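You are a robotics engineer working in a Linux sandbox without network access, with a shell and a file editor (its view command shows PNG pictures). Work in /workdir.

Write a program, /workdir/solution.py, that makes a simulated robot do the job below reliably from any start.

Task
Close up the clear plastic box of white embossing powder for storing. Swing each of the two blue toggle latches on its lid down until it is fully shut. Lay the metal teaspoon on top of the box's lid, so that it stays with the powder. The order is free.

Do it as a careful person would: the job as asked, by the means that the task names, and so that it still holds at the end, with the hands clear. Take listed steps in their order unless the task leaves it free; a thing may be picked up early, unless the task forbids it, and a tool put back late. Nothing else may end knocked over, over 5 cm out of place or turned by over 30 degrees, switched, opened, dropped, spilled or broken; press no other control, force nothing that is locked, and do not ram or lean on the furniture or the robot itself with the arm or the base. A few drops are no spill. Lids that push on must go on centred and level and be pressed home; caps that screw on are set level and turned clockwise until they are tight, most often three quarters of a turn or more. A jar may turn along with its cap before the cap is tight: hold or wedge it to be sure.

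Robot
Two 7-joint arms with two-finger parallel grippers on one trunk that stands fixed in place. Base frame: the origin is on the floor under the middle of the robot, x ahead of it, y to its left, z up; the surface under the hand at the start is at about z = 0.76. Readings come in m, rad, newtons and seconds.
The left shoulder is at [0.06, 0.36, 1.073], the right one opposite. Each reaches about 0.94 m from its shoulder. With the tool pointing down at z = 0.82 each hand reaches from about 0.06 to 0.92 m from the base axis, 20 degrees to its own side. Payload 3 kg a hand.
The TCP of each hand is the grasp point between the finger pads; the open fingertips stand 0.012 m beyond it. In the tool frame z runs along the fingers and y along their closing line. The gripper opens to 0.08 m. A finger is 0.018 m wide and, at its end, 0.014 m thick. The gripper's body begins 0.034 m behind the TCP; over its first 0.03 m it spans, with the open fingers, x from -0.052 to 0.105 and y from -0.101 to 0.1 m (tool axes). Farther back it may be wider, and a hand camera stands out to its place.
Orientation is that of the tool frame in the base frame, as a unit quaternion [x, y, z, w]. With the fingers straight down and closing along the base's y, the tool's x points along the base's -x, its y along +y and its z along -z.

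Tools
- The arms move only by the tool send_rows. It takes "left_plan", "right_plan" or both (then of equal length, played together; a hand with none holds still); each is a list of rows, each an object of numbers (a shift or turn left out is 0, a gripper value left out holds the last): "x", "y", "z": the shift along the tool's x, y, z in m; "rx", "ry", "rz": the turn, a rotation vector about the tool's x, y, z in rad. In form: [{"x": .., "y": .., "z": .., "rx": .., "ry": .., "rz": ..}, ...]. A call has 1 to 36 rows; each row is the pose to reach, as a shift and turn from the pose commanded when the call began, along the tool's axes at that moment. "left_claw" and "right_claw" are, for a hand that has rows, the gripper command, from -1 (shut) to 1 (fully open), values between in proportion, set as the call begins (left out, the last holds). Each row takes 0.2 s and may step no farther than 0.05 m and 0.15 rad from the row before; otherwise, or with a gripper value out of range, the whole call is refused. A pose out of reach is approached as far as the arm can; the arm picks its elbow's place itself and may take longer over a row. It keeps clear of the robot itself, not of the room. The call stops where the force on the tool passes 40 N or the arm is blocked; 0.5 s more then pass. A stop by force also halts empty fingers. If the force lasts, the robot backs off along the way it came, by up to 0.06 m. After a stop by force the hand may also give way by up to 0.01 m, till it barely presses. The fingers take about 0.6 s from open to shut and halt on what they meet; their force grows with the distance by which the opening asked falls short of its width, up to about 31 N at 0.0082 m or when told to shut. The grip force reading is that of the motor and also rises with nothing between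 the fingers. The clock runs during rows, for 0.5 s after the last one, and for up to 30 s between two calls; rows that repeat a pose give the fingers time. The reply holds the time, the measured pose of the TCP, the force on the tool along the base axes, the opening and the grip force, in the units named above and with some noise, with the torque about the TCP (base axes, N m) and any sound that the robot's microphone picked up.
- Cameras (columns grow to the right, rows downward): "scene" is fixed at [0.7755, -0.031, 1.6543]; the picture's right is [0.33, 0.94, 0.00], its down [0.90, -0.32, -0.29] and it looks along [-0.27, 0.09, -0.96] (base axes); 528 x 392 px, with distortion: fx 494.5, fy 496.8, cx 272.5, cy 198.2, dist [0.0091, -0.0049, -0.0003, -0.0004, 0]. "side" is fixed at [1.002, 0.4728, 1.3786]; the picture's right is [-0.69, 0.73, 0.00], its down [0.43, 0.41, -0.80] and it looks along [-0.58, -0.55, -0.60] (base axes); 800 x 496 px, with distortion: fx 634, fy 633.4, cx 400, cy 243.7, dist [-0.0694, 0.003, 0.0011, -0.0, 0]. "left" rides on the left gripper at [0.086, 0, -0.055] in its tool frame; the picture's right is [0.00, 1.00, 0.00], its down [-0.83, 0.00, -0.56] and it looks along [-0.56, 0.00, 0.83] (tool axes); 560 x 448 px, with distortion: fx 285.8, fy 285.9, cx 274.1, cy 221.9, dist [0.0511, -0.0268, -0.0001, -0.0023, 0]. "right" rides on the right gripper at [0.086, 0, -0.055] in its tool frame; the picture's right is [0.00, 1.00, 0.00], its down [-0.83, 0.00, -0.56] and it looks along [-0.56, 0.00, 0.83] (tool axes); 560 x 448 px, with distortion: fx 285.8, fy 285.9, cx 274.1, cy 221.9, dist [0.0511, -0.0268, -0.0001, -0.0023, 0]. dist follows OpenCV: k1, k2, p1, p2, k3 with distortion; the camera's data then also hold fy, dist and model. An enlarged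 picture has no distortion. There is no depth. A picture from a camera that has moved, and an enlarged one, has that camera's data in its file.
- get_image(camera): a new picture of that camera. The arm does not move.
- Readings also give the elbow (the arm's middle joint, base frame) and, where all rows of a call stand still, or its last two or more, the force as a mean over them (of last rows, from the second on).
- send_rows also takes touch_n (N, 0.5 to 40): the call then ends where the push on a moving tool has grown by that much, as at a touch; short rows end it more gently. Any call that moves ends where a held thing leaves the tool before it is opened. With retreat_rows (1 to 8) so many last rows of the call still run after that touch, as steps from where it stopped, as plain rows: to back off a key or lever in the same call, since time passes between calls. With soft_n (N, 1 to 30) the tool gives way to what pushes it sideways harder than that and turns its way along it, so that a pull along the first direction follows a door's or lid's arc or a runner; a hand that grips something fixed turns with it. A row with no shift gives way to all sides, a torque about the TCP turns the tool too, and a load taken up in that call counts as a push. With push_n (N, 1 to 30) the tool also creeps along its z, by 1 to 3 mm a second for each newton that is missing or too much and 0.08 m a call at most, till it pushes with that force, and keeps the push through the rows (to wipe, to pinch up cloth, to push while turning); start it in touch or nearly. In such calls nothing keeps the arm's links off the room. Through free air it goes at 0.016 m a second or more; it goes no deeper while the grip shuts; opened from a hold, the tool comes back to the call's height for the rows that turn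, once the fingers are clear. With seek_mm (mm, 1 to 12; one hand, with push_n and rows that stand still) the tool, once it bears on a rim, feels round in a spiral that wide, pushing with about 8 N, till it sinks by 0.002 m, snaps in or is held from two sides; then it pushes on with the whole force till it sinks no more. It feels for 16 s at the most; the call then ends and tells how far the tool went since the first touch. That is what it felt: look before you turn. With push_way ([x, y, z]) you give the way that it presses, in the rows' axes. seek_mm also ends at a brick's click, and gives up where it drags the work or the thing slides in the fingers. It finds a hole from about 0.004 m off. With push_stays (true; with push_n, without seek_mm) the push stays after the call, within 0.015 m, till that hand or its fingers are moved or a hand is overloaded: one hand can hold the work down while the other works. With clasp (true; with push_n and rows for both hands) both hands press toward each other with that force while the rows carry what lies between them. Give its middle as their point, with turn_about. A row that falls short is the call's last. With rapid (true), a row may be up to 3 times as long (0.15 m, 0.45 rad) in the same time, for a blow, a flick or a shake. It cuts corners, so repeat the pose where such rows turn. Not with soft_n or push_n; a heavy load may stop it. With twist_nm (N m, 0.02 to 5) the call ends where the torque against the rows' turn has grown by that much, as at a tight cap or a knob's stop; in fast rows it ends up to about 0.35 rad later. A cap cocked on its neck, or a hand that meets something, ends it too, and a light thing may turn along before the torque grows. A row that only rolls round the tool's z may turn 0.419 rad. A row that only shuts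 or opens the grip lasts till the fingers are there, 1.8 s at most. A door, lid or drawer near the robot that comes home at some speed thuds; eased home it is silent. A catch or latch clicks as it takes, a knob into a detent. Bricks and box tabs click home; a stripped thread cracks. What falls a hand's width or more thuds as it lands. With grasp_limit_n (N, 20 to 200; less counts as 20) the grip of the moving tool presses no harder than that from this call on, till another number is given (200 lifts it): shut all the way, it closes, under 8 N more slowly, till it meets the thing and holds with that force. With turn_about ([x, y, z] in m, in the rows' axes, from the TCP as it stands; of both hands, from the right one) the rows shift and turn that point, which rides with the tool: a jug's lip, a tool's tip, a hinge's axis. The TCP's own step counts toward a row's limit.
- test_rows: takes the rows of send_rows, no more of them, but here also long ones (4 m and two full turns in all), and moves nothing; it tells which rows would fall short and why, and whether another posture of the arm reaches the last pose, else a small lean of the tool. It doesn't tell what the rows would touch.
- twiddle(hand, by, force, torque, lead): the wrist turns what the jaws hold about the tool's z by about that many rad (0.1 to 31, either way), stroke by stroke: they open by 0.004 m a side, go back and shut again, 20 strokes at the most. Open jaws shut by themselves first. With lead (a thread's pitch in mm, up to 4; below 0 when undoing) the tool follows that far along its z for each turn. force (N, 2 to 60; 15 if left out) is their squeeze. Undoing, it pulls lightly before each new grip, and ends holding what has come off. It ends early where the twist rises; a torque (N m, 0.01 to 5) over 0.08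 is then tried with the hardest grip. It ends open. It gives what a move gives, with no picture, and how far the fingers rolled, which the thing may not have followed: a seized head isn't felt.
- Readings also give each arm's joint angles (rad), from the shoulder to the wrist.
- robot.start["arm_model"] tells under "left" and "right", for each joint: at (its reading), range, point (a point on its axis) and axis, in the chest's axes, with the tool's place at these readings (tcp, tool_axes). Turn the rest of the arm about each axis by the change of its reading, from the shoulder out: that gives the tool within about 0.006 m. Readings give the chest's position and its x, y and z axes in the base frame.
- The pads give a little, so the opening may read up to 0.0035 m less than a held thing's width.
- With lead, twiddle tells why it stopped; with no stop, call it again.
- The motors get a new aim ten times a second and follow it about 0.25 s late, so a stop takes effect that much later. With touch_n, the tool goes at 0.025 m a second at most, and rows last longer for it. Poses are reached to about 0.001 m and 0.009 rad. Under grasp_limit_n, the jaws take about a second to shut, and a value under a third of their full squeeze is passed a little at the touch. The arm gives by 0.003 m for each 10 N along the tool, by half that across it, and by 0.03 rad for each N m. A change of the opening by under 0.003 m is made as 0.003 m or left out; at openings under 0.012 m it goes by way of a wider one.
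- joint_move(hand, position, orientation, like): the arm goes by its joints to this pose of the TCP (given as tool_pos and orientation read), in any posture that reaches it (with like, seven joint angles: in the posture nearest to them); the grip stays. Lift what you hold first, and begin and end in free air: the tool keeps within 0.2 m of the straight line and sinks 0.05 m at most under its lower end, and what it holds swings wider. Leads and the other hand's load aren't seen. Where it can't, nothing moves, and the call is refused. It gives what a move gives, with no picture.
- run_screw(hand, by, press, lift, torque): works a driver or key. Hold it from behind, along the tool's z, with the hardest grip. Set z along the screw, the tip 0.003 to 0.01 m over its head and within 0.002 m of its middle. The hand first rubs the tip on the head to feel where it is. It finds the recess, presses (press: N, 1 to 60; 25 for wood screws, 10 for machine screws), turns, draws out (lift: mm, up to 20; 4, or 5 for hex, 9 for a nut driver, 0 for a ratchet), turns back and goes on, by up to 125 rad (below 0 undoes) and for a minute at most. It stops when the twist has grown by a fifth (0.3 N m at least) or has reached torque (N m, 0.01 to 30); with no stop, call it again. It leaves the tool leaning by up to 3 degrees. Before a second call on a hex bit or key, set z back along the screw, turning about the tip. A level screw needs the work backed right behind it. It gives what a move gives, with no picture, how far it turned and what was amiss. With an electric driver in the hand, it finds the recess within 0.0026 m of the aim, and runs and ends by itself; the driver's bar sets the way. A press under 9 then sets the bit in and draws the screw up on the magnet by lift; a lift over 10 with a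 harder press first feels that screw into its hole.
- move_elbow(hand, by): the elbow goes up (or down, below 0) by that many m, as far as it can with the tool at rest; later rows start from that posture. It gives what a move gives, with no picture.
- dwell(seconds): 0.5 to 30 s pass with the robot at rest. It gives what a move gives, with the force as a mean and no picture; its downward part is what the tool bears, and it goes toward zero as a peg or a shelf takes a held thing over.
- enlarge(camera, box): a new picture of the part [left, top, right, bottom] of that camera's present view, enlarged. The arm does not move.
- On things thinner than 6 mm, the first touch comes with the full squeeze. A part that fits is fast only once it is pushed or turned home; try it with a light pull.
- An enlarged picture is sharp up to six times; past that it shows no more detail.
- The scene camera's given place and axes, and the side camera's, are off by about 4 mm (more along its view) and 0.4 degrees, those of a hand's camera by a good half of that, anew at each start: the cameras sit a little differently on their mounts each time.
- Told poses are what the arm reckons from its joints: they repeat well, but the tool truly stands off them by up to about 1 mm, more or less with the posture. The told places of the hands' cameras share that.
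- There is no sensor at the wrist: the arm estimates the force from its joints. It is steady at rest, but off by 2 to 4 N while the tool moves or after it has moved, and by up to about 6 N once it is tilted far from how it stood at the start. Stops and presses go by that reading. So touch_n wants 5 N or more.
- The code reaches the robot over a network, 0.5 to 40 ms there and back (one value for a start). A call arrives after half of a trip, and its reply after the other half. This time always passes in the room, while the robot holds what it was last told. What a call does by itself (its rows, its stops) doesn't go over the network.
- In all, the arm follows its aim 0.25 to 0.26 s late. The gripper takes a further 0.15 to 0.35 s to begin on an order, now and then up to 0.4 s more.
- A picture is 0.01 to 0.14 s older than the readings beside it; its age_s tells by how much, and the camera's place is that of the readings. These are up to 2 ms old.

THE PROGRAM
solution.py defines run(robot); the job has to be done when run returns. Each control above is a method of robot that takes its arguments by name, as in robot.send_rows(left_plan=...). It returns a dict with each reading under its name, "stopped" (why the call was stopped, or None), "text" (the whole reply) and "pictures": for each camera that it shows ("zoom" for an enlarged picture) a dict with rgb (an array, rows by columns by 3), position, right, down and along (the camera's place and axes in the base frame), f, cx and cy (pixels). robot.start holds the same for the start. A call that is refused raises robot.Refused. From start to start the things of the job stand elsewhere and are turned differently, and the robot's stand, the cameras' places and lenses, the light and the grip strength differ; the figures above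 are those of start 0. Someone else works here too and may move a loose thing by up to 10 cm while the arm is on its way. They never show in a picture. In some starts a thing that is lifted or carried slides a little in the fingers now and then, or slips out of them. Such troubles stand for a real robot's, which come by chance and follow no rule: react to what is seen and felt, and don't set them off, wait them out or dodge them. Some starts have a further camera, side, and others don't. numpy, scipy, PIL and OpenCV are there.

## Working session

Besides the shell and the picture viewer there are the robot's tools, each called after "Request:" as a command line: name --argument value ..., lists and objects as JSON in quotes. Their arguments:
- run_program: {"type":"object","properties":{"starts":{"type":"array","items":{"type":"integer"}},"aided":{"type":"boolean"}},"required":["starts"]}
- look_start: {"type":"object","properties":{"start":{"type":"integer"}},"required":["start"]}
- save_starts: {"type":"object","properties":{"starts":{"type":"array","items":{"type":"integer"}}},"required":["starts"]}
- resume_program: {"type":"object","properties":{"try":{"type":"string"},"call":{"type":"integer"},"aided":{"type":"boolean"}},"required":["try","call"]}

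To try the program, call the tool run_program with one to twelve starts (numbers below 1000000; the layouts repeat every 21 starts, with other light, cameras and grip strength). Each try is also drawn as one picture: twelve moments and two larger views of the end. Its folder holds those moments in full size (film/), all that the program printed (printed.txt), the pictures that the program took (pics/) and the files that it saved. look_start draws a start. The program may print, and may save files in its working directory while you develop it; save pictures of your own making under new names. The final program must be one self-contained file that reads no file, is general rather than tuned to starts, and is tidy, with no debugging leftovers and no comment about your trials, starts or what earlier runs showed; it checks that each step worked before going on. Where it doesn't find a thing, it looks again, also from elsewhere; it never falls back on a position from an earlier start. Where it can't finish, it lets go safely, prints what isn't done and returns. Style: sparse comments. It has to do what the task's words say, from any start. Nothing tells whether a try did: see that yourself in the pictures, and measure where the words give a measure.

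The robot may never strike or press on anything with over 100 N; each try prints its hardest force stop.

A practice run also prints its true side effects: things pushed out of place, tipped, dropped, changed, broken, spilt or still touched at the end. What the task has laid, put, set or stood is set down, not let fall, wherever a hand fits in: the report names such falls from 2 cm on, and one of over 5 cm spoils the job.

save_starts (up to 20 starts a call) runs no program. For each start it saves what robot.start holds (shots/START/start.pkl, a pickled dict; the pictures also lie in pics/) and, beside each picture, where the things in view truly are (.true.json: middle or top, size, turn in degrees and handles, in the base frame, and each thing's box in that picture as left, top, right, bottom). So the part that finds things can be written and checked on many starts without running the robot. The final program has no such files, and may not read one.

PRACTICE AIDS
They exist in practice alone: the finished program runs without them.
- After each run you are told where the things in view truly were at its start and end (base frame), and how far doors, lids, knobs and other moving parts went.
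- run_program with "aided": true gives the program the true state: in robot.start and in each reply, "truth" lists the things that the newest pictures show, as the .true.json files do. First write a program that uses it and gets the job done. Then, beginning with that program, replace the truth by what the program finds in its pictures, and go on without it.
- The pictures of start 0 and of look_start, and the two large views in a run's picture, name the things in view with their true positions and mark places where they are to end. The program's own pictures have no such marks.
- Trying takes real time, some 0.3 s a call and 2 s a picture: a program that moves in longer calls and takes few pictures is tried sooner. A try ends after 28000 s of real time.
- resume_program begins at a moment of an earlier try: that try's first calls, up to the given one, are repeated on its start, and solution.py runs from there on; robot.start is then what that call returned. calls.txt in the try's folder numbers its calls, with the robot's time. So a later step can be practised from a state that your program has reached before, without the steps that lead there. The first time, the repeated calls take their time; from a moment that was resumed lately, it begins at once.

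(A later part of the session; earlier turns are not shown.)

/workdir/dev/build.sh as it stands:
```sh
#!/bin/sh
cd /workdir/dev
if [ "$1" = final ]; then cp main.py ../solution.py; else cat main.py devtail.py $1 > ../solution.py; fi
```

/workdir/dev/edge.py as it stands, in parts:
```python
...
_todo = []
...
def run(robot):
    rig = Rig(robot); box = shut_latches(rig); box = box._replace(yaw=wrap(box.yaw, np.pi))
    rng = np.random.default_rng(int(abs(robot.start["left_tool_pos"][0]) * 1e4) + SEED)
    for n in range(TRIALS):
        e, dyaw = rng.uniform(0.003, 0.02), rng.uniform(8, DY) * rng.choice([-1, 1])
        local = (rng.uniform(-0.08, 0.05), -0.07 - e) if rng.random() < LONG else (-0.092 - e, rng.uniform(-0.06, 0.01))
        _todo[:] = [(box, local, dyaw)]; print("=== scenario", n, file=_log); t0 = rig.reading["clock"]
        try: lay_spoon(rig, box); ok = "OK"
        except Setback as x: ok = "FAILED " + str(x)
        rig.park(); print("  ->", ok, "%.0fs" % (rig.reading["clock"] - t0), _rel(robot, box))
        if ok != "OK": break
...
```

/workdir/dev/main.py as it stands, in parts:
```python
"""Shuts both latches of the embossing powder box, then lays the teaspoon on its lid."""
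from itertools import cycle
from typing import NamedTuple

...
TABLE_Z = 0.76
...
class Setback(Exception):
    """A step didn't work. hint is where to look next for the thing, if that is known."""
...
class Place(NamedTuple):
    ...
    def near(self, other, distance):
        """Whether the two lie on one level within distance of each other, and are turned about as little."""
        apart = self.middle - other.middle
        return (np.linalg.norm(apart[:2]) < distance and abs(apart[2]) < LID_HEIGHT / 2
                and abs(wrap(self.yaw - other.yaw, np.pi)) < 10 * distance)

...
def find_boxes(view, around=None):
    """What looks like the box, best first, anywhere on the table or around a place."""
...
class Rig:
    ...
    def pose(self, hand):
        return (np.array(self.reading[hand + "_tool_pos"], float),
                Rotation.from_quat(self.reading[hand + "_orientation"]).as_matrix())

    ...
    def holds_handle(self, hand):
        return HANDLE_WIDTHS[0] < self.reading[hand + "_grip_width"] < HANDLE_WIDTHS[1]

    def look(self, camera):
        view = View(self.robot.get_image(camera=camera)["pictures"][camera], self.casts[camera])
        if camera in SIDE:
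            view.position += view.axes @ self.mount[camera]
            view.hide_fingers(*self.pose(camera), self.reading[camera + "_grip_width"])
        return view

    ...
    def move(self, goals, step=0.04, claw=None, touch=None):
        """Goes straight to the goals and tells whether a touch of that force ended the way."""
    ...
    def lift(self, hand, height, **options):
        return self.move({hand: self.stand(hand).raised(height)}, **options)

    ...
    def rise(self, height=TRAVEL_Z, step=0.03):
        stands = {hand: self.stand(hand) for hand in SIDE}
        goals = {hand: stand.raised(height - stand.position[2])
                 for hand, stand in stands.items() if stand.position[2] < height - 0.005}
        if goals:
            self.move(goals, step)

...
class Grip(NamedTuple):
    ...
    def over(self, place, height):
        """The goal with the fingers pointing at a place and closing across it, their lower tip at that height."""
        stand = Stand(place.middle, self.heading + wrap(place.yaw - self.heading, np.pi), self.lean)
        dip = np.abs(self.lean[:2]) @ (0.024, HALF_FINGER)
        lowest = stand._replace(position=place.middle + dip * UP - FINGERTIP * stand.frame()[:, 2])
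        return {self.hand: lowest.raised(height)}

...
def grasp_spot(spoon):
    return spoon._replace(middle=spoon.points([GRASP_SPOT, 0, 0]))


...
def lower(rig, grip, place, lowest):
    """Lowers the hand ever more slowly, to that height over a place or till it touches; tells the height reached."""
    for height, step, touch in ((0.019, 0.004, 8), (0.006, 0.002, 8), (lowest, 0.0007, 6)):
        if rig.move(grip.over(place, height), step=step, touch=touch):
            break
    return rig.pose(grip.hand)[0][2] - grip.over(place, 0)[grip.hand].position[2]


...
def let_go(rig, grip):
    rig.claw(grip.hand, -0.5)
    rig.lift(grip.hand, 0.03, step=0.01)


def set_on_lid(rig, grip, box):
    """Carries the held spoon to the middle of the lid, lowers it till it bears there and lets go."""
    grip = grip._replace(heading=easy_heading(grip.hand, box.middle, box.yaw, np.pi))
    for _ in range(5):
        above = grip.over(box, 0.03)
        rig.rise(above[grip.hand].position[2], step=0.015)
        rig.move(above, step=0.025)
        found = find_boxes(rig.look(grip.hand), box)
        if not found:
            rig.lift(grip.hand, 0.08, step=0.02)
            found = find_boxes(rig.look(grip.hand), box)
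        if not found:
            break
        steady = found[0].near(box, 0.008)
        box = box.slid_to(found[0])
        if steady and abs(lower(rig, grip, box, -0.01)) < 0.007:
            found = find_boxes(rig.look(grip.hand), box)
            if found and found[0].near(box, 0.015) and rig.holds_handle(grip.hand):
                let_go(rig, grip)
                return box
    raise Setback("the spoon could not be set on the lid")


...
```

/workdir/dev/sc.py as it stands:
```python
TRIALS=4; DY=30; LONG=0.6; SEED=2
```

Request:
resume_program --try "027_start41" --call 207 --aided true

```text
start 41: the program ran to its end; ended at 355 s after 46 calls; force stops 0; side effects: none; picture: runs/028_start41/film.png
truly, at the start (base frame, m): right powder box latch middle [0.774, -0.069, 0.821], turned to 100.0 degrees (shut 0.0, open 100.0); left powder box latch middle [0.687, 0.104, 0.821], turned to 100.0 degrees (shut 0.0, open 100.0); teaspoon middle [0.434, -0.086, 0.767], turned 43.0 degrees; powder box lid middle [0.731, 0.017, 0.815], turned -63.0 degrees; large clear stamp middle [0.645, -0.205, 0.769], turned -82.0 degrees; heat tool switch middle [0.728, -0.277, 0.792], turned to -0.0 degrees (shut 0.0, open -22.0); heat tool middle [0.762, -0.3, 0.792], turned 10.0 degrees; powder tray middle [0.715, 0.27, 0.77], turned -4.0 degrees; anti-static powder brush middle [0.792, -0.131, 0.778], turned 13.0 degrees; craft mat middle [0.8, -0.15, 0.761], turned -90.0 degrees; wire stand middle [0.827, -0.289, 0.773], turned to -0.0 degrees (shut 0.0, open 62.0); scrap paper middle [0.725, 0.42, 0.76], its own corners [[0.648, 0.469, 0.76], [0.654, 0.364, 0.76], [0.802, 0.371, 0.76], [0.796, 0.476, 0.76]], 100% lying open; cross-lock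 tweezers middle [0.807, -0.39, 0.77], turned -6.0 degrees; brush cap middle [0.798, -0.077, 0.774], turned 13.0 degrees; tweezer arm middle [0.789, -0.397, 0.768], turned to -0.0 degrees (shut 0.0, open 4.0); embossing powder box middle [0.731, 0.017, 0.789], turned -63.0 degrees
truly, at the end (base frame, m): right powder box latch middle [0.775, -0.067, 0.811], turned to -0.0 degrees (shut 0.0, open 100.0); left powder box latch middle [0.694, 0.1, 0.811], turned to -0.0 degrees (shut 0.0, open 100.0); teaspoon middle [0.74, 0.007, 0.827], turned -65.0 degrees; powder box lid middle [0.735, 0.017, 0.815], turned -64.0 degrees; piece of twine middle [0.59, 0.518, 0.761]; scrap paper middle [0.725, 0.42, 0.76], its own corners [[0.648, 0.469, 0.76], [0.654, 0.364, 0.76], [0.802, 0.371, 0.76], [0.796, 0.476, 0.76]], 100% lying open; dust cloth middle [0.715, 0.595, 0.761], its own corners [[0.642, 0.68, 0.761], [0.629, 0.523, 0.764], [0.785, 0.51, 0.764], [0.799, 0.667, 0.762]], 100% lying open; heat tool switch middle [0.728, -0.277, 0.792], turned to -0.0 degrees (shut 0.0, open -22.0); heat tool middle [0.762, -0.299, 0.792], turned 10.0 degrees; gel pen middle [0.654, -0.724, 0.764], turned -92.0 degrees; tweezer arm middle [0.789, -0.397, 0.768], turned to -0.0 degrees (shut 0.0, open 4.0); powder tray middle [0.715, 0.27, 0.77], turned -4.0 degrees; cross-lock tweezers middle [0.807, -0.39, 0.77], turned -6.0 degrees; large clear stamp middle [0.645, -0.205, 0.769], turned -82.0 degrees; heat tool cord middle [0.818, -0.554, 0.768]; gift box lid middle [0.86, 0.61, 0.794], turned -82.0 degrees
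truly, parts that move: right powder box latch turns from 0 (shut) to 100 (open) degrees: 100 at the start, -0 to 100 on the way, -0 at the end; left powder box latch turns from 0 (shut) to 100 (open) degrees: 100 at the start, -0 to 100 on the way, -0 at the end; heat tool switch turns from 0 (shut) to -22 (open) degrees: -0 at the start, -0 to -0 on the way, -0 at the end; wire stand turns from 0 (shut) to 62 (open) degrees: -0 at the start, -0 to -0 on the way, -0 at the end; tweezer arm turns from 0 (shut) to 4 (open) degrees: -0 at the start, -0 to -0 on the way, -0 at the end
begin [-0.084 -0.173] z0.765 yaw 38 tilt 172 box [0. 0.]
Setback: the spoon is not where it was.
Setback: the fingers did not close on the handle.
  -> OK [0.011 0.   ] z0.827 yaw -1 tilt 176 box [0. 0.]
```

```bash
cd /workdir/dev; python3 - <<'E'
s=open('edge.py').read()
s=s.replace('''        _todo[:] = [(box, local, dyaw)]''','''        if rng.random() < OPEN: local, dyaw = (rng.uniform(-0.15, 0.05), rng.uniform(-0.25, -0.095)), rng.uniform(-90, 90)
        _todo[:] = [(box, local, dyaw)]''')
open('edge.py','w').write(s)
E
echo "TRIALS=6; DY=40; LONG=0.6; SEED=7; OPEN=0.65" > sc.py; ./build.sh "sc.py edge.py"
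```

```text
(no output)
```

Request:
run_program --starts '[3,8,13,20]' --aided true

```text
start 3: the program ran to its end; ended at 636 s after 450 calls; force stops 0; side effects: teaspoon was let fall 4 cm into its place; picture: runs/029_start3/film.png
truly, at the start (base frame, m): right powder box latch middle [0.724, -0.069, 0.821], turned to 100.0 degrees (shut 0.0, open 100.0); left powder box latch middle [0.637, 0.103, 0.821], turned to 100.0 degrees (shut 0.0, open 100.0); teaspoon middle [0.297, 0.21, 0.767], turned 137.0 degrees; powder box lid middle [0.681, 0.017, 0.815], turned -63.0 degrees; large clear stamp middle [0.595, -0.205, 0.769], turned -82.0 degrees; heat tool switch middle [0.678, -0.277, 0.792], turned to -0.0 degrees (shut 0.0, open -22.0); heat tool middle [0.712, -0.3, 0.792], turned 10.0 degrees; powder tray middle [0.665, 0.27, 0.77], turned -4.0 degrees; anti-static powder brush middle [0.742, -0.131, 0.778], turned 13.0 degrees; craft mat middle [0.75, -0.15, 0.761], turned -90.0 degrees; wire stand middle [0.777, -0.289, 0.773], turned to -0.0 degrees (shut 0.0, open 62.0); cross-lock tweezers middle [0.757, -0.391, 0.77], turned -6.0 degrees; brush cap middle [0.748, -0.077, 0.774], turned 13.0 degrees; tweezer arm middle [0.739, -0.397, 0.768], turned to -0.0 degrees (shut 0.0, open 4.0); scrap paper middle [0.675, 0.42, 0.76], its own corners [[0.598, 0.468, 0.76], [0.604, 0.364, 0.76], [0.752, 0.371, 0.76], [0.746, 0.476, 0.76]], 100% lying open; embossing powder box middle [0.681, 0.017, 0.789], turned -63.0 degrees
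truly, at the end (base frame, m): right powder box latch middle [0.723, -0.066, 0.811], turned to -0.0 degrees (shut 0.0, open 100.0); left powder box latch middle [0.64, 0.1, 0.811], turned to -0.0 degrees (shut 0.0, open 100.0); teaspoon middle [0.681, 0.014, 0.826], turned -66.0 degrees; powder box lid middle [0.681, 0.017, 0.815], turned -64.0 degrees; piece of twine middle [0.541, 0.518, 0.761]; scrap paper middle [0.675, 0.42, 0.76], its own corners [[0.598, 0.468, 0.76], [0.604, 0.364, 0.76], [0.752, 0.371, 0.76], [0.746, 0.476, 0.76]], 100% lying open; dust cloth middle [0.665, 0.595, 0.761], its own corners [[0.592, 0.68, 0.761], [0.579, 0.523, 0.764], [0.735, 0.509, 0.764], [0.749, 0.667, 0.762]], 100% lying open; heat tool switch middle [0.678, -0.277, 0.792], turned to -0.0 degrees (shut 0.0, open -22.0); heat tool middle [0.712, -0.3, 0.792], turned 10.0 degrees; tweezer arm middle [0.739, -0.397, 0.768], turned to -0.0 degrees (shut 0.0, open 4.0); cross-lock tweezers middle [0.757, -0.391, 0.77], turned -6.0 degrees; powder tray middle [0.665, 0.27, 0.77], turned -4.0 degrees; gel pen middle [0.603, -0.725, 0.764], turned -92.0 degrees; heat tool cord middle [0.768, -0.554, 0.768]; large clear stamp middle [0.595, -0.205, 0.769], turned -82.0 degrees; gift box lid middle [0.81, 0.61, 0.794], turned -82.0 degrees
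truly, parts that move: right powder box latch turns from 0 (shut) to 100 (open) degrees: 100 at the start, -0 to 100 on the way, -0 at the end; left powder box latch turns from 0 (shut) to 100 (open) degrees: 100 at the start, -0 to 100 on the way, -0 at the end; heat tool switch turns from 0 (shut) to -22 (open) degrees: -0 at the start, -0 to -0 on the way, -0 at the end; wire stand turns from 0 (shut) to 62 (open) degrees: -0 at the start, -0 to -0 on the way, -0 at the end; tweezer arm turns from 0 (shut) to 4 (open) degrees: -0 at the start, -0 to -0 on the way, -0 at the end
drop [-0.122 -0.229] -24 -> [-0.114 -0.231] z0.767 yaw -40 tilt 18 box [1. 1.]
Setback: the spoon slipped out.
Setback: the spoon is not where it was.
  -> OK 67s [0.001 0.   ] z0.826 yaw 3 tilt 18 box [1. 1.]
drop [ 0.036 -0.084] 25 -> [ 0.074 -0.093] z0.771 yaw 3 tilt 176 box [1. 1.]
Setback: the spoon slipped out.
Setback: the spoon is not where it was.
Setback: the spoon slipped out.
Setback: the spoon is not where it was.
  -> OK 89s [-0.     0.001] z0.826 yaw 3 tilt 18 box [1. 1.]
drop [-0.059 -0.17 ] -49 -> [-0.066 -0.175] z0.767 yaw -46 tilt 5 box [1. 1.]
Setback: the spoon slipped out.
Setback: the spoon is not where it was.
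  -> OK 60s [-0.009 -0.   ] z0.826 yaw 1 tilt 5 box [1. 1.]
Setback: the spoon slipped out.
drop [-0.102 -0.147] -83 -> [-0.095 -0.15 ] z0.769 yaw 88 tilt 18 box [ 1. -0.]
Setback: the spoon slipped out.
  -> OK 67s [-0.002  0.001] z0.826 yaw 3 tilt 18 box [ 1. -0.]
drop [-0.01  -0.086] 25 -> [ 0.019 -0.115] z0.771 yaw -6 tilt 176 box [ 1. -0.]
Setback: the spoon slipped out.
Setback: the spoon is not where it was.
Setback: the fingers did not close on the handle.
Setback: the spoon is not where it was.
  -> OK 85s [-0.004 -0.003] z0.826 yaw -0 tilt 13 box [-0. -0.]
drop [ 0.035 -0.074] -27 -> [ 0.031 -0.079] z0.805 yaw -41 tilt 35 box [-0. -0.]
Setback: the spoon slipped out.
Setback: the fingers did not close on the handle.
Setback: the fingers did not close on the handle.
  swept -> [-0.003 -0.097] z0.771 yaw 2 tilt 176 box [-0. -0.]
Setback: the spoon seemed to lie against the box.
Setback: the spoon slipped out.
Setback: the spoon slipped out.
Setback: the spoon is not in sight.
  -> OK 251s [ 0.002 -0.   ] z0.826 yaw -2 tilt 13 box [1. 1.]

start 8: the program ran to its end; ended at 483 s after 370 calls; force stops 0; side effects: spoon was dropped, not set down; teaspoon was let fall 5 cm into its place; picture: runs/029_start8/film.png
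truly, at the start (base frame, m): right powder box latch middle [0.724, -0.119, 0.821], turned to 100.0 degrees (shut 0.0, open 100.0); left powder box latch middle [0.637, 0.053, 0.821], turned to 100.0 degrees (shut 0.0, open 100.0); teaspoon middle [0.302, 0.07, 0.767], turned -65.0 degrees; powder box lid middle [0.681, -0.033, 0.815], turned -63.0 degrees; large clear stamp middle [0.595, -0.255, 0.769], turned -82.0 degrees; heat tool switch middle [0.678, -0.327, 0.792], turned to -0.0 degrees (shut 0.0, open -22.0); heat tool middle [0.712, -0.35, 0.792], turned 10.0 degrees; powder tray middle [0.665, 0.22, 0.77], turned -4.0 degrees; anti-static powder brush middle [0.742, -0.181, 0.778], turned 13.0 degrees; scrap paper middle [0.675, 0.37, 0.76], its own corners [[0.598, 0.418, 0.76], [0.604, 0.314, 0.76], [0.752, 0.321, 0.76], [0.746, 0.426, 0.76]], 100% lying open; piece of twine middle [0.541, 0.468, 0.761]; craft mat middle [0.75, -0.2, 0.761], turned -90.0 degrees; wire stand middle [0.777, -0.339, 0.773], turned to -0.0 degrees (shut 0.0, open 62.0); brush cap middle [0.748, -0.127, 0.774], turned 13.0 degrees; cross-lock tweezers middle [0.757, -0.441, 0.77], turned -6.0 degrees; tweezer arm middle [0.739, -0.447, 0.768], turned to -0.0 degrees (shut 0.0, open 4.0)
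truly, at the end (base frame, m): right powder box latch middle [0.716, -0.12, 0.811], turned to -0.0 degrees (shut 0.0, open 100.0); left powder box latch middle [0.634, 0.046, 0.811], turned to -0.0 degrees (shut 0.0, open 100.0); teaspoon middle [0.677, -0.037, 0.827], turned -64.0 degrees; powder box lid middle [0.675, -0.037, 0.815], turned -64.0 degrees; piece of twine middle [0.541, 0.468, 0.761]; dust cloth middle [0.665, 0.545, 0.761], its own corners [[0.592, 0.63, 0.761], [0.579, 0.473, 0.764], [0.735, 0.459, 0.764], [0.749, 0.617, 0.762]], 100% lying open; heat tool switch middle [0.678, -0.327, 0.792], turned to -0.0 degrees (shut 0.0, open -22.0); scrap paper middle [0.675, 0.37, 0.76], its own corners [[0.598, 0.418, 0.76], [0.604, 0.314, 0.76], [0.752, 0.321, 0.76], [0.746, 0.426, 0.76]], 100% lying open; heat tool middle [0.712, -0.35, 0.792], turned 10.0 degrees; tweezer arm middle [0.739, -0.447, 0.768], turned to -0.0 degrees (shut 0.0, open 4.0); large clear stamp middle [0.595, -0.255, 0.769], turned -82.0 degrees; cross-lock tweezers middle [0.757, -0.441, 0.77], turned -6.0 degrees; heat tool cord middle [0.768, -0.604, 0.768]; gift box lid middle [0.81, 0.56, 0.794], turned -82.0 degrees; wire stand middle [0.777, -0.339, 0.773], turned to -0.0 degrees (shut 0.0, open 62.0); powder tray middle [0.665, 0.22, 0.77], turned -4.0 degrees
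truly, parts that move: right powder box latch turns from 0 (shut) to 100 (open) degrees: 100 at the start, -0 to 100 on the way, -0 at the end; left powder box latch turns from 0 (shut) to 100 (open) degrees: 100 at the start, -0 to 100 on the way, -0 at the end; heat tool switch turns from 0 (shut) to -22 (open) degrees: -0 at the start, -0 to -0 on the way, -0 at the end; wire stand turns from 0 (shut) to 62 (open) degrees: -0 at the start, -0 to -0 on the way, -0 at the end; tweezer arm turns from 0 (shut) to 4 (open) degrees: -0 at the start, -0 to -0 on the way, -0 at the end
drop [-0.022 -0.087] -31 -> [-0.048 -0.101] z0.771 yaw -2 tilt 176 box [0. 0.]
Setback: the spoon slipped out.
Setback: the spoon is not where it was.
  -> OK 62s [ 0.004 -0.003] z0.827 yaw 3 tilt 176 box [-6. -3.]
drop [-0.134 -0.113] -75 -> [-0.137 -0.122] z0.768 yaw -70 tilt 176 box [-6. -3.]
Setback: the spoon slipped out.
Setback: the spoon is not where it was.
Setback: the spoon slipped out.
Setback: the spoon is not where it was.
  -> OK 137s [ 0.001 -0.006] z0.826 yaw -1 tilt 0 box [-6. -3.]
drop [-0.094 -0.224] 21 -> [-0.097 -0.219] z0.767 yaw 24 tilt 13 box [-6. -3.]
Setback: the spoon slipped out.
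  -> OK 54s [-0.001 -0.006] z0.826 yaw -2 tilt 13 box [-6. -3.]
drop [ 0.046 -0.154] -27 -> [ 0.048 -0.156] z0.770 yaw -29 tilt 13 box [-6. -3.]
Setback: the spoon slipped out.
Setback: the spoon slipped out.
  -> OK 105s [ 0.001 -0.005] z0.826 yaw -3 tilt 13 box [-6. -3.]
drop [-0.112 -0.231] -19 -> [-0.119 -0.228] z0.767 yaw -23 tilt 13 box [-6. -3.]
Setback: the spoon slipped out.
  -> OK 54s [ 0.    -0.006] z0.826 yaw -2 tilt 13 box [-6. -3.]
drop [-0.04  -0.183] 10 -> [-0.046 -0.212] z0.768 yaw 5 tilt 176 box [-6. -3.]
Setback: the spoon slipped out.
Setback: the spoon is not where it was.
  -> OK 56s [ 0.001 -0.005] z0.827 yaw -0 tilt 176 box [-6. -3.]

start 13: the program ran to its end; ended at 1359 s after 964 calls; force stops 0; side effects: teaspoon was let fall 5 cm into its place; picture: runs/029_start13/film.png
truly, at the start (base frame, m): right powder box latch middle [0.724, -0.069, 0.821], turned to 100.0 degrees (shut 0.0, open 100.0); left powder box latch middle [0.637, 0.103, 0.821], turned to 100.0 degrees (shut 0.0, open 100.0); teaspoon middle [0.432, 0.074, 0.767], turned -108.0 degrees; powder box lid middle [0.681, 0.017, 0.815], turned -63.0 degrees; heat tool switch middle [0.678, -0.277, 0.792], turned to -0.0 degrees (shut 0.0, open -22.0); anti-static powder brush middle [0.742, -0.131, 0.778], turned 13.0 degrees; large clear stamp middle [0.595, -0.205, 0.769], turned -82.0 degrees; heat tool middle [0.712, -0.3, 0.792], turned 10.0 degrees; powder tray middle [0.665, 0.27, 0.77], turned -4.0 degrees; craft mat middle [0.75, -0.15, 0.761], turned -90.0 degrees; brush cap middle [0.748, -0.077, 0.774], turned 13.0 degrees; wire stand middle [0.777, -0.289, 0.773], turned to -0.0 degrees (shut 0.0, open 62.0); heart tag middle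 [0.803, -0.144, 0.763], turned -69.0 degrees; embossing powder box middle [0.681, 0.017, 0.789], turned -63.0 degrees; cross-lock tweezers middle [0.757, -0.391, 0.77], turned -6.0 degrees; ink pad lid middle [0.833, -0.035, 0.775], turned -76.0 degrees
truly, at the end (base frame, m): right powder box latch middle [0.727, -0.072, 0.811], turned to -0.0 degrees (shut 0.0, open 100.0); left powder box latch middle [0.64, 0.092, 0.811], turned to -0.0 degrees (shut 0.0, open 100.0); teaspoon middle [0.687, 0.005, 0.826], turned -63.0 degrees; powder box lid middle [0.683, 0.01, 0.815], turned -62.0 degrees; scrap paper middle [0.675, 0.42, 0.76], its own corners [[0.598, 0.468, 0.76], [0.604, 0.364, 0.76], [0.752, 0.371, 0.76], [0.746, 0.476, 0.76]], 100% lying open; heat tool switch middle [0.678, -0.277, 0.792], turned to -0.0 degrees (shut 0.0, open -22.0); heat tool middle [0.712, -0.299, 0.792], turned 10.0 degrees; tweezer arm middle [0.738, -0.397, 0.768], turned to -0.0 degrees (shut 0.0, open 4.0); cross-lock tweezers middle [0.756, -0.39, 0.77], turned -6.0 degrees; powder tray middle [0.665, 0.27, 0.77], turned -4.0 degrees; gel pen middle [0.603, -0.725, 0.764], turned -92.0 degrees; heat tool cord middle [0.768, -0.554, 0.768]; large clear stamp middle [0.595, -0.205, 0.769], turned -82.0 degrees; wire stand middle [0.776, -0.289, 0.773], turned to -0.0 degrees (shut 0.0, open 62.0); gel pen middle [0.707, -0.739, 0.764], turned -83.0 degrees; card strip middle [0.55, -0.85, 0.76], turned -87.0 degrees
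truly, parts that move: right powder box latch turns from 0 (shut) to 100 (open) degrees: 100 at the start, -0 to 100 on the way, -0 at the end; left powder box latch turns from 0 (shut) to 100 (open) degrees: 100 at the start, -0 to 100 on the way, -0 at the end; heat tool switch turns from 0 (shut) to -22 (open) degrees: -0 at the start, -0 to -0 on the way, -0 at the end; wire stand turns from 0 (shut) to 62 (open) degrees: -0 at the start, -0 to -0 on the way, -0 at the end; tweezer arm turns from 0 (shut) to 4 (open) degrees: -0 at the start, -0 to -0 on the way, -0 at the end; spray button slides from 0 (shut) to 6 (open) mm: -0 at the start, -0 to -0 on the way, -0 at the end
Setback: the spoon is not where it was.
Setback: the spoon is not where it was.
drop [-0.107 -0.169] -36 -> [-0.096 -0.159] z0.767 yaw -39 tilt 13 box [ 0. -1.]
Setback: the spoon slipped out.
  -> OK 70s [0.008 0.001] z0.826 yaw -4 tilt 13 box [ 0. -1.]
drop [-0.134 -0.209] 51 -> [-0.105 -0.236] z0.768 yaw 53 tilt 176 box [ 0. -1.]
Setback: the spoon slipped out.
Setback: the spoon is not where it was.
Setback: the spoon is not where it was.
Setback: the spoon is not where it was.
Setback: the spoon is not where it was.
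  -> OK 106s [-0.     0.001] z0.827 yaw 0 tilt 176 box [ 0. -1.]
drop [-0.042 -0.13 ] -62 -> [-0.059 -0.141] z0.769 yaw -63 tilt 13 box [ 0. -1.]
Setback: the spoon slipped out.
Setback: the spoon is not where it was.
  -> OK 56s [-0.  0.] z0.826 yaw -2 tilt 13 box [-1. -1.]
drop [ 0.034 -0.144] -66 -> [ 0.043 -0.147] z0.770 yaw -71 tilt 13 box [-1. -1.]
Setback: the spoon slipped out.
Setback: the spoon could not be set on the lid.
Setback: the spoon could not be set on the lid.
Setback: the spoon could not be set on the lid.
Setback: the spoon could not be set on the lid.
Setback: the spoon could not be set on the lid.
Setback: the spoon could not be set on the lid.
Setback: the spoon could not be set on the lid.
Setback: the spoon is not where it was.
Setback: the spoon could not be set on the lid.
Setback: the spoon could not be set on the lid.
Setback: the spoon could not be set on the lid.
Setback: the spoon is not where it was.
  -> OK 848s [ 0.004 -0.001] z0.826 yaw -3 tilt 13 box [0. 0.]
drop [-0.106 -0.037] -32 -> [-0.109 -0.032] z0.805 yaw -5 tilt 34 box [0. 0.]
Setback: the spoon slipped out.
Setback: the spoon is not where it was.
  swept -> [-0.101 -0.05 ] z0.770 yaw -35 tilt 9 box [ 1. -5.]
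Setback: the spoon seemed to lie against the box.
Setback: the spoon slipped out.
  -> OK 201s [0.016 0.   ] z0.826 yaw -1 tilt 13 box [ 3. -8.]
drop [-0.118 -0.137] 53 -> [-0.115 -0.136] z0.769 yaw 53 tilt 3 box [ 3. -8.]
Setback: the spoon slipped out.
  -> OK 61s [0.015 0.001] z0.826 yaw 0 tilt 0 box [ 3. -8.]

start 20: the program ran to its end; ended at 829 s after 528 calls; force stops 0; side effects: none; picture: runs/029_start20/film.png
truly, at the start (base frame, m): right powder box latch middle [0.774, -0.069, 0.821], turned to 100.0 degrees (shut 0.0, open 100.0); left powder box latch middle [0.687, 0.103, 0.821], turned to 100.0 degrees (shut 0.0, open 100.0); teaspoon middle [0.434, -0.086, 0.767], turned 43.0 degrees; powder box lid middle [0.731, 0.017, 0.815], turned -63.0 degrees; large clear stamp middle [0.645, -0.205, 0.769], turned -82.0 degrees; heat tool switch middle [0.728, -0.277, 0.792], turned to -0.0 degrees (shut 0.0, open -22.0); heat tool middle [0.762, -0.3, 0.792], turned 10.0 degrees; anti-static powder brush middle [0.792, -0.131, 0.778], turned 13.0 degrees; wire stand middle [0.827, -0.289, 0.773], turned to -0.0 degrees (shut 0.0, open 62.0); cross-lock tweezers middle [0.807, -0.391, 0.77], turned -6.0 degrees; tweezer arm middle [0.789, -0.397, 0.768], turned to -0.0 degrees (shut 0.0, open 4.0); craft mat middle [0.8, -0.15, 0.761], turned -90.0 degrees; brush cap middle [0.798, -0.077, 0.774], turned 13.0 degrees; heart tag middle [0.853, -0.144, 0.763], turned -69.0 degrees; powder tray middle [0.715, 0.27, 0.77], turned -4.0 degrees; embossing powder box middle [0.731, 0.017, 0.789], turned -63.0 degrees
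truly, at the end (base frame, m): right powder box latch middle [0.783, -0.085, 0.811], turned to -0.0 degrees (shut 0.0, open 100.0); left powder box latch middle [0.695, 0.079, 0.811], turned to -0.0 degrees (shut 0.0, open 100.0); teaspoon middle [0.74, -0.007, 0.826], turned -62.0 degrees; powder box lid middle [0.739, -0.003, 0.815], turned -62.0 degrees; piece of twine middle [0.591, 0.518, 0.761]; scrap paper middle [0.725, 0.42, 0.76], its own corners [[0.648, 0.468, 0.76], [0.654, 0.364, 0.76], [0.802, 0.371, 0.76], [0.796, 0.476, 0.76]], 100% lying open; dust cloth middle [0.715, 0.595, 0.761], its own corners [[0.642, 0.68, 0.761], [0.629, 0.523, 0.764], [0.785, 0.509, 0.764], [0.799, 0.667, 0.762]], 100% lying open; heat tool switch middle [0.728, -0.277, 0.792], turned to -0.0 degrees (shut 0.0, open -22.0); heat tool middle [0.762, -0.3, 0.792], turned 10.0 degrees; gel pen middle [0.653, -0.725, 0.764], turned -92.0 degrees; tweezer arm middle [0.789, -0.397, 0.768], turned to -0.0 degrees (shut 0.0, open 4.0); powder tray middle [0.715, 0.27, 0.77], turned -4.0 degrees; cross-lock tweezers middle [0.807, -0.391, 0.77], turned -6.0 degrees; large clear stamp middle [0.645, -0.205, 0.769], turned -82.0 degrees; heat tool cord middle [0.818, -0.554, 0.768]; gel pen middle [0.757, -0.739, 0.764], turned -83.0 degrees
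truly, parts that move: right powder box latch turns from 0 (shut) to 100 (open) degrees: 100 at the start, -0 to 100 on the way, -0 at the end; left powder box latch turns from 0 (shut) to 100 (open) degrees: 100 at the start, -0 to 100 on the way, -0 at the end; heat tool switch turns from 0 (shut) to -22 (open) degrees: -0 at the start, -0 to -0 on the way, -0 at the end; wire stand turns from 0 (shut) to 62 (open) degrees: -0 at the start, -0 to -0 on the way, -0 at the end; tweezer arm turns from 0 (shut) to 4 (open) degrees: -0 at the start, -0 to -0 on the way, -0 at the end
Setback: the spoon slipped out.
Setback: the spoon is not in sight.
drop [-0.096 -0.179] -85 -> [-0.086 -0.175] z0.769 yaw -81 tilt 18 box [-0.  0.]
Setback: the spoon slipped out.
Setback: the spoon slipped out.
Setback: the spoon slipped out.
Setback: the spoon is not where it was.
  -> OK 169s [-0.002  0.004] z0.826 yaw -2 tilt 18 box [-0.  0.]
drop [ 0.018 -0.075] -11 -> [ 0.005 -0.094] z0.771 yaw -15 tilt 176 box [-0.  0.]
Setback: the spoon slipped out.
Setback: the spoon is not where it was.
  -> OK 64s [-0.01  -0.002] z0.827 yaw -1 tilt 176 box [-4. -2.]
drop [-0.052 -0.246] -28 -> [-0.035 -0.254] z0.768 yaw -31 tilt 176 box [-4. -2.]
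Setback: the spoon slipped out.
Setback: the spoon is not where it was.
Setback: the spoon is not where it was.
Setback: the spoon is not where it was.
  -> OK 103s [ 0.002 -0.003] z0.827 yaw -0 tilt 176 box [-4. -2.]
drop [-0.099 -0.006] -32 -> [-0.096 -0.007] z0.827 yaw -31 tilt 176 box [-4. -2.]
Setback: the spoon slipped out.
  swept -> [-0.092 -0.057] z0.770 yaw -53 tilt 13 box [-4. -3.]
Setback: the spoon seemed to lie against the box.
Setback: the fingers did not get down beside the spoon.
  swept -> [-0.092 -0.057] z0.770 yaw -53 tilt 13 box [-2. -8.]
Setback: the spoon seemed to lie against the box.
Setback: the fingers did not get down beside the spoon.
  swept -> [-0.092 -0.066] z0.770 yaw -52 tilt 18 box [ -0. -14.]
Setback: the spoon seemed to lie against the box.
  -> OK 343s [ 0.025 -0.   ] z0.826 yaw 4 tilt 18 box [  8. -19.]
drop [-0.108 -0.226] 54 -> [-0.119 -0.219] z0.767 yaw 52 tilt 13 box [  8. -19.]
Setback: the spoon slipped out.
Setback: the spoon is not where it was.
Setback: the spoon is not where it was.
  -> OK 71s [ 0.027 -0.001] z0.826 yaw -0 tilt 13 box [  8. -19.]
drop [-0.076 -0.077] 11 -> [-0.068 -0.116] z0.770 yaw -27 tilt 18 box [  8. -19.]
Setback: the spoon slipped out.
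Setback: the spoon is not where it was.
  -> OK 63s [ 0.024 -0.002] z0.826 yaw 2 tilt 18 box [  8. -19.]
```

```bash
cd /workdir/runs; n=$(grep -n "could not be set" 029_start13/log.txt | head -1 | cut -d: -f1); sed -n "$((n-42)),$((n+1))p" 029_start13/log.txt | cut -c1-190
```

```text
  find_boxes (0.6778 0.0178 0.8203 -63.5 s0.93) 0.1s
move t=296.6 {'step': 0.004, 'touch': 8} r [0.6787 0.0113 0.8521] err [ 0.7 -0.7 -0.6] w0.0056 F[-1.9  0.5  1.7]  
move t=298.5 {'step': 0.002, 'touch': 8} r [0.678  0.0151 0.8398] err [0.1 0.6 0.1] w0.0056 F[ 0.2 -0.1 -0.3]  
move t=302.1 {'step': 0.0007, 'touch': 6} r [0.6774 0.0158 0.8336] err [-0.4 -1.7  9.9] w0.0056 F[0.6 0.2 1. ] stopped in row 15 (right hand): the force on the tool changed by as much as was
look right
  find_boxes  0.1s
move t=303.3 {} r [0.6774 0.0105 0.8634] err [-0.2  0.5 -0.3] w0.0056 F[-0.1 -0.8 -1.5]  
move t=304.0 {'step': 0.025} r [0.6786 0.0095 0.8636] err [ 0.5 -0.4 -0.1] w0.0056 F[-0.6  0.2 -0.4]  
look right
  find_boxes (0.6786 0.0176 0.8207 -63.4 s0.93) 0.1s
move t=305.3 {'step': 0.004, 'touch': 8} r [0.679  0.0117 0.8533] err [ 0.2 -0.1  0.6] w0.0056 F[-0.5  0.7  1.3]  
move t=307.2 {'step': 0.002, 'touch': 8} r [0.6791 0.0141 0.839 ] err [ 0.4 -0.1 -0.7] w0.0056 F[-1.6 -1.2  0.2]  
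move t=310.5 {'step': 0.0007, 'touch': 6} r [0.6787 0.0163 0.8337] err [ 0.1 -1.  10. ] w0.0056 F[-0.8 -1.   0.7] stopped in row 14 (right hand): the force on the tool changed by as much as 
look right
  find_boxes  0.1s
move t=311.7 {} r [0.6783 0.0099 0.8633] err [-0.7 -0.8 -0.4] w0.0056 F[-0.4  1.1 -1.9]  
move t=312.4 {'step': 0.025} r [0.6794 0.0094 0.8633] err [ 0.5 -0.3 -0.4] w0.0056 F[-1.1  1.6 -2.1]  
look right
  find_boxes (0.6782 0.0179 0.8204 -63.4 s0.93) 0.1s
move t=313.6 {'step': 0.004, 'touch': 8} r [0.6787 0.0116 0.8529] err [ 0.3 -0.5  0.2] w0.0056 F[-1.   0.3 -0.4]  
move t=315.6 {'step': 0.002, 'touch': 8} r [0.6784 0.015  0.8398] err [0.1 0.5 0.1] w0.0056 F[-1.5  0.2  0.4]  
move t=319.1 {'step': 0.0007, 'touch': 6} r [0.6785 0.016  0.8336] err [ 0.3 -1.6  9.9] w0.0056 F[-0.5  1.1  0.6] stopped in row 15 (right hand): the force on the tool changed by as much as 
look right
  find_boxes  0.1s
move t=320.3 {} r [0.6787 0.0104 0.8637] err [0.1 0.2 0. ] w0.0056 F[-0.3  1.  -1. ]  
move t=321.0 {'step': 0.025} r [0.6786 0.0095 0.8641] err [ 0.1 -0.5  0.4] w0.0056 F[-0.6  0.5 -0.3]  
look right
  find_boxes (0.6781 0.0179 0.8203 -63.4 s0.93) 0.1s
move t=322.2 {'step': 0.004, 'touch': 8} r [0.6789 0.0127 0.8521] err [ 0.5  0.7 -0.6] w0.0056 F[-1.  -0.2  1.2]  
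move t=324.1 {'step': 0.002, 'touch': 8} r [0.6774 0.0144 0.8395] err [-0.9 -0.1 -0.2] w0.0056 F[0.1 0.8 1.2]  
move t=327.4 {'step': 0.0007, 'touch': 6} r [0.6782 0.0154 0.8336] err [ 0.  -2.1  9.9] w0.0056 F[-0.6  0.7  2.9] stopped in row 14 (right hand): the force on the tool changed by as much as 
look right
  find_boxes  0.1s
move t=328.6 {} r [0.6783 0.01   0.8635] err [-0.3  0.2 -0.2] w0.0056 F[ 1.1  0.1 -1.3]  
move t=329.3 {'step': 0.025} r [0.678  0.0097 0.8634] err [-0.5 -0.3 -0.3] w0.0056 F[ 0.3 -0.8 -0.3]  
look right
  find_boxes (0.6782 0.0175 0.8204 -63.4 s0.93) 0.1s
move t=330.5 {'step': 0.004, 'touch': 8} r [0.679  0.0121 0.8527] err [0.5 0.4 0. ] w0.0056 F[1.3 0.  0.3]  
move t=332.4 {'step': 0.002, 'touch': 8} r [0.6782 0.0136 0.8401] err [-0.2 -0.6  0.4] w0.0056 F[-0.9 -1.5  0.6]  
move t=336.1 {'step': 0.0007, 'touch': 6} r [0.6785 0.0148 0.8337] err [ 0.3 -2.4 10. ] w0.0056 F[0.3 0.1 0.8] stopped in row 16 (right hand): the force on the tool changed by as much as was
look right
  find_boxes  0.1s
SETBACK the spoon could not be set on the lid
move t=337.1 {} r [0.6781 0.0035 0.8887] err [-0.9 -0.9 -1.3] w0.0056 F[-1.5 -0.9 -1.3]  
```

```bash
cd /workdir/dev; python3 - <<'E'
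s=open('main.py').read()
def rep(a,b):
    global s
    assert s.count(a)==1,(s.count(a),a)
    s=s.replace(a,b)
rep('''            found = find_boxes(rig.look(grip.hand), box)
            if found and found[0].near(box, 0.015) and rig.holds_handle(grip.hand):
''','''            found = find_boxes(rig.look(grip.hand), box) or [box]
            if found[0].near(box, 0.015) and rig.holds_handle(grip.hand):
''')
open('main.py','w').write(s)
E
awk 'length>120{print FILENAME": "FNR": "length}' main.py; python3 -m pyflakes main.py 2>&1 | head; python3 - <<'E'
import re,ast
s=open('/workdir/dev/main.py').read()
t=ast.parse(s)
names=[n.name for n in ast.walk(t) if isinstance(n,(ast.FunctionDef,ast.ClassDef))]+re.findall(r'\b[A-Z][A-Z_]{2,}\b',s)
print([n for n in set(names) if len(re.findall(r'\b'+n+r'\b',s))<2])
E
sed -n 585,785p main.py; ./build.sh
```

```text
python3.13: No module named pyflakes
['BORDER_REPLICATE', 'MORPH_ELLIPSE', 'MORPH_CLOSE', 'INTER_NEAREST', 'TM_CCORR', 'TCP']


# The spoon

class Grip(NamedTuple):
    """How a hand takes the spoon. It keeps its lean till it lets go, so that the spoon stays level."""
    hand: str
    heading: float
    lean: np.ndarray

    def over(self, place, height):
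        """The goal with the fingers pointing at a place and closing across it, their lower tip at that height."""
        stand = Stand(place.middle, self.heading + wrap(place.yaw - self.heading, np.pi), self.lean)
        dip = np.abs(self.lean[:2]) @ (0.024, HALF_FINGER)
        lowest = stand._replace(position=place.middle + dip * UP - FINGERTIP * stand.frame()[:, 2])
        return {self.hand: lowest.raised(height)}

    def opening(self):
        return -0.5 if self.lean.any() else 0.0


def grasp_spot(spoon):
    return spoon._replace(middle=spoon.points([GRASP_SPOT, 0, 0]))


def lean_from(box, spoon):
    """The turn that tips a hand at the spoon away from the box, so that its body clears the lid."""
    beside = box.axes()[:2] @ (spoon.middle - box.middle)
    away = (beside - np.clip(beside, -LID_HALF, LID_HALF)) @ box.axes()[:2]
    gap = np.linalg.norm(away)
    if spoon.middle[2] > TABLE_Z or not 0 < gap < 0.13:
        return np.zeros(3)
    return np.cross(UP, away / gap) * min(0.014 / (gap + 0.024), 0.25)


def choose_grip(rig, spoon, box, misses):
    """A grip that reaches the spoon. After misses: from its other end, or leaning past what may be in the way."""
    flip, roll = ((0, 0), (np.pi, 0), (0, 0.2), (0, -0.2))[misses // 2 % 4]
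    lean = lean_from(box, grasp_spot(spoon))
    for hand in sorted(SIDE, key=lambda hand: abs(np.linalg.norm(spoon.middle[:2] - SHOULDER[hand]) - 0.5)):
        rig.park([other for other in SIDE if other != hand])
        for turn in (flip, flip + np.pi):
            heading = easy_heading(hand, spoon.middle, spoon.yaw, np.pi) + turn
            grip = Grip(hand, heading, lean @ down_frame(heading) if lean.any() else np.array([roll, 0.0, 0.0]))
            if rig.reaches(grip.over(spoon, 0.12), grip.over(spoon, 0)):
                return grip
    raise Setback("the spoon is out of reach")


def lower(rig, grip, place, lowest):
    """Lowers the hand ever more slowly, to that height over a place or till it touches; tells the height reached."""
    for height, step, touch in ((0.019, 0.004, 8), (0.006, 0.002, 8), (lowest, 0.0007, 6)):
        if rig.move(grip.over(place, height), step=step, touch=touch):
            break
    return rig.pose(grip.hand)[0][2] - grip.over(place, 0)[grip.hand].position[2]


def sweep_past(rig, box, place):
    """Draws shut, tipped fingers toward the robot along the box's side at a place: over the lid's rim, then under."""
    beside = box.axes()[:2] @ (place.middle - box.middle)
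    side = np.argmax(np.abs(beside) - LID_HALF)
    outward, along = box.axes()[side] * np.sign(beside[side]), box.axes()[1 - side]
    heading = np.arctan2(outward[1], outward[0] - 0.6)
    run = -np.sign(along[0]) * (LID_HALF[1 - side] + 0.015) * along
    rim = box.middle + LID_HALF[side] * outward
    passes = [(Place(middle - run, heading), Place(middle + 1.3 * run, heading))
              for middle in (rim - 0.018 * outward, rim - LID_HEIGHT * UP)]
    for hand in sorted(SIDE, key=lambda hand: SIDE[hand] * outward[1]):
        rig.park([other for other in SIDE if other != hand])
        grip = Grip(hand, heading, np.array([0.0, 0.6, 0.0]))
        if outward[0] < 0 and all(rig.reaches(grip.over(way[0], 0.12), grip.over(end, 0))
                                  for way in passes for end in way):
            for start, end in passes:
                rig.move(grip.over(start, 0.12), claw=-1)
                rig.move(grip.over(end, lower(rig, grip, start, 0.005)), step=0.005, touch=10)
                rig.rise()
            return


def clear_from_rim(rig, box, place):
    """Sweeps a spoon that may lie or lean against the box into the open; it then has to be found anew."""
    if box.covers(place.middle, LID_HALF + 0.022) and not box.covers(place.middle, LID_HALF - 0.045):
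        sweep_past(rig, box, place)
        raise Setback("the spoon seemed to lie against the box")


def see_spoon(rig, grip, box, guess):
    rig.move(grip.over(guess, 0.12), claw=1)
    sightings = find_spoons(rig.look(grip.hand), box, guess)
    if not sightings:
        clear_from_rim(rig, box, guess)
    return confirm("spoon", sightings, guess, 0.03)


def check_spoon(rig, grip, spoon):
    seen = fit_spoon(rig.look(grip.hand), spoon, share_seen=0.35)
    if seen.score < 0.3 or not seen.near(spoon, 0.012):
        raise Setback("the spoon is not where it was", spoon)


def pick_up(rig, grip, spoon, till_touch):
    """Closes the fingers on the handle, just above what it lies on or touching that, with looks on the way down."""
    rig.move(grip.over(grasp_spot(spoon), 0.07), claw=grip.opening())
    check_spoon(rig, grip, spoon)
    if lower(rig, grip, grasp_spot(spoon), -0.006 if till_touch else 0.0015) > 0.007:
        raise Setback("the fingers did not get down beside the spoon", spoon)
    check_spoon(rig, grip, spoon)
    rig.claw(grip.hand, -1)
    if not rig.holds_handle(grip.hand):
        rig.claw(grip.hand, grip.opening())
        raise Setback("the fingers did not close on the handle", spoon)


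def let_go(rig, grip):
    rig.claw(grip.hand, -0.5)
    rig.lift(grip.hand, 0.03, step=0.01)


def set_on_lid(rig, grip, box):
    """Carries the held spoon to the middle of the lid, lowers it till it bears there and lets go."""
    grip = grip._replace(heading=easy_heading(grip.hand, box.middle, box.yaw, np.pi))
    for _ in range(5):
        above = grip.over(box, 0.03)
        rig.rise(above[grip.hand].position[2], step=0.015)
        rig.move(above, step=0.025)
        found = find_boxes(rig.look(grip.hand), box)
        if not found:
            rig.lift(grip.hand, 0.08, step=0.02)
            found = find_boxes(rig.look(grip.hand), box)
        if not found:
            break
        steady = found[0].near(box, 0.008)
        box = box.slid_to(found[0])
        if steady and abs(lower(rig, grip, box, -0.01)) < 0.007:
            found = find_boxes(rig.look(grip.hand), box) or [box]
            if found[0].near(box, 0.015) and rig.holds_handle(grip.hand):
                let_go(rig, grip)
                return box
    raise Setback("the spoon could not be set on the lid")


def put_back(rig, grip, spoon):
    rig.rise()
    rig.move(grip.over(grasp_spot(spoon), 0.09), step=0.025)
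    lower(rig, grip, grasp_spot(spoon), 0.0015)
    let_go(rig, grip)


def check_laid(rig, hand, box):
    rig.move({hand: Stand(box.middle + 0.13 * UP, rig.stand(hand).heading)}, claw=1)
    view = rig.look(hand)
    box = (find_boxes(view, box) or [box])[0]
    spoons = ranked(spoons_on(view, box.middle, LID_HALF + 0.02, 3), 0.5)
    ends = [[-SPOON_HALF, 0, 0], [SPOON_HALF, 0, 0]]
    if not any(box.covers(spoon.middle, 0.03) and box.covers(spoon.points(ends), LID_HALF) for spoon in spoons):
        raise Setback("the spoon is not seen to lie well on the lid", box)


def lay_spoon(rig, box):
    misses = 0

    def attempt(guess):
        nonlocal box, misses
        grip = choose_grip(rig, guess, box, misses)
        spoon = see_spoon(rig, grip, box, guess)
        misses += 1
        if misses % 2 == 0 and spoon.middle[2] == TABLE_Z:
            clear_from_rim(rig, box, spoon)
        pick_up(rig, grip, spoon, till_touch=misses > 1)
        try:
            box = set_on_lid(rig, grip, box)
        except Setback as setback:
            if not rig.holds_handle(grip.hand):
                misses, stand = 0, rig.stand(grip.hand)
                below = box.middle[2] if box.covers(stand.position, LID_HALF + 0.03) else TABLE_Z
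                raise Setback("the spoon slipped out", Place(np.array([*stand.position[:2], below]), stand.heading))
            put_back(rig, grip, spoon)
            box = box.slid_to(search(rig.views(), find_boxes) or box)
            raise Setback(str(setback), spoon)
        check_laid(rig, grip.hand, box)

    persist(rig, "spoon", lambda view: find_spoons(view, box), attempt)


def run(robot):
    rig = Rig(robot)
    undone = ["shutting the latches", "laying the spoon on the lid"]
    try:
        box = shut_latches(rig)
        undone.pop(0)
        lay_spoon(rig, box)
        undone.pop(0)
    except (Setback, robot.Refused) as trouble:
        print(f"Not done: {' and '.join(undone)} ({trouble}).")
    try:
        rig.park()
    except (Setback, robot.Refused) as trouble:
        print(f"The hands are not parked ({trouble}).")
    if not undone:
        print("Done: both latches are shut and the spoon lies on the lid.")
```

```bash
cd /workdir/dev; python3 - <<'E'
s=open('main.py').read()
def rep(a,b):
    global s
    assert s.count(a)==1,(s.count(a),a)
    s=s.replace(a,b)
rep('''    rig.rise()
    rig.move(grip.over(grasp_spot(spoon), 0.09), step=0.025)
    lower(rig, grip, grasp_spot(spoon), 0.0015)
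    let_go(rig, grip)
''','''    """Carries the held spoon back as far as the arm gets, lowers it till it bears and lets go."""
    with suppress(Setback):
        rig.rise()
        rig.move(grip.over(grasp_spot(spoon), 0.09), step=0.025)
    if rig.holds_handle(grip.hand):
        rig.lift(grip.hand, TABLE_Z - rig.pose(grip.hand)[0][2], step=0.002, touch=6)
        let_go(rig, grip)
''')
rep('''from itertools import cycle
''','''from contextlib import suppress
from itertools import cycle
''')
open('main.py','w').write(s)
E
cat > once.py <<'E'

_set = set_on_lid; _n = [0]
def set_on_lid(rig, grip, box):
    _n[0] += 1
    if _n[0] > 1: return _set(rig, grip, box)
    rig.rise(0.862); rig.move(grip.over(box, 0.03), step=0.025)
    raise Setback("forced")
E
./build.sh once.py
```

```text
(no output)
```

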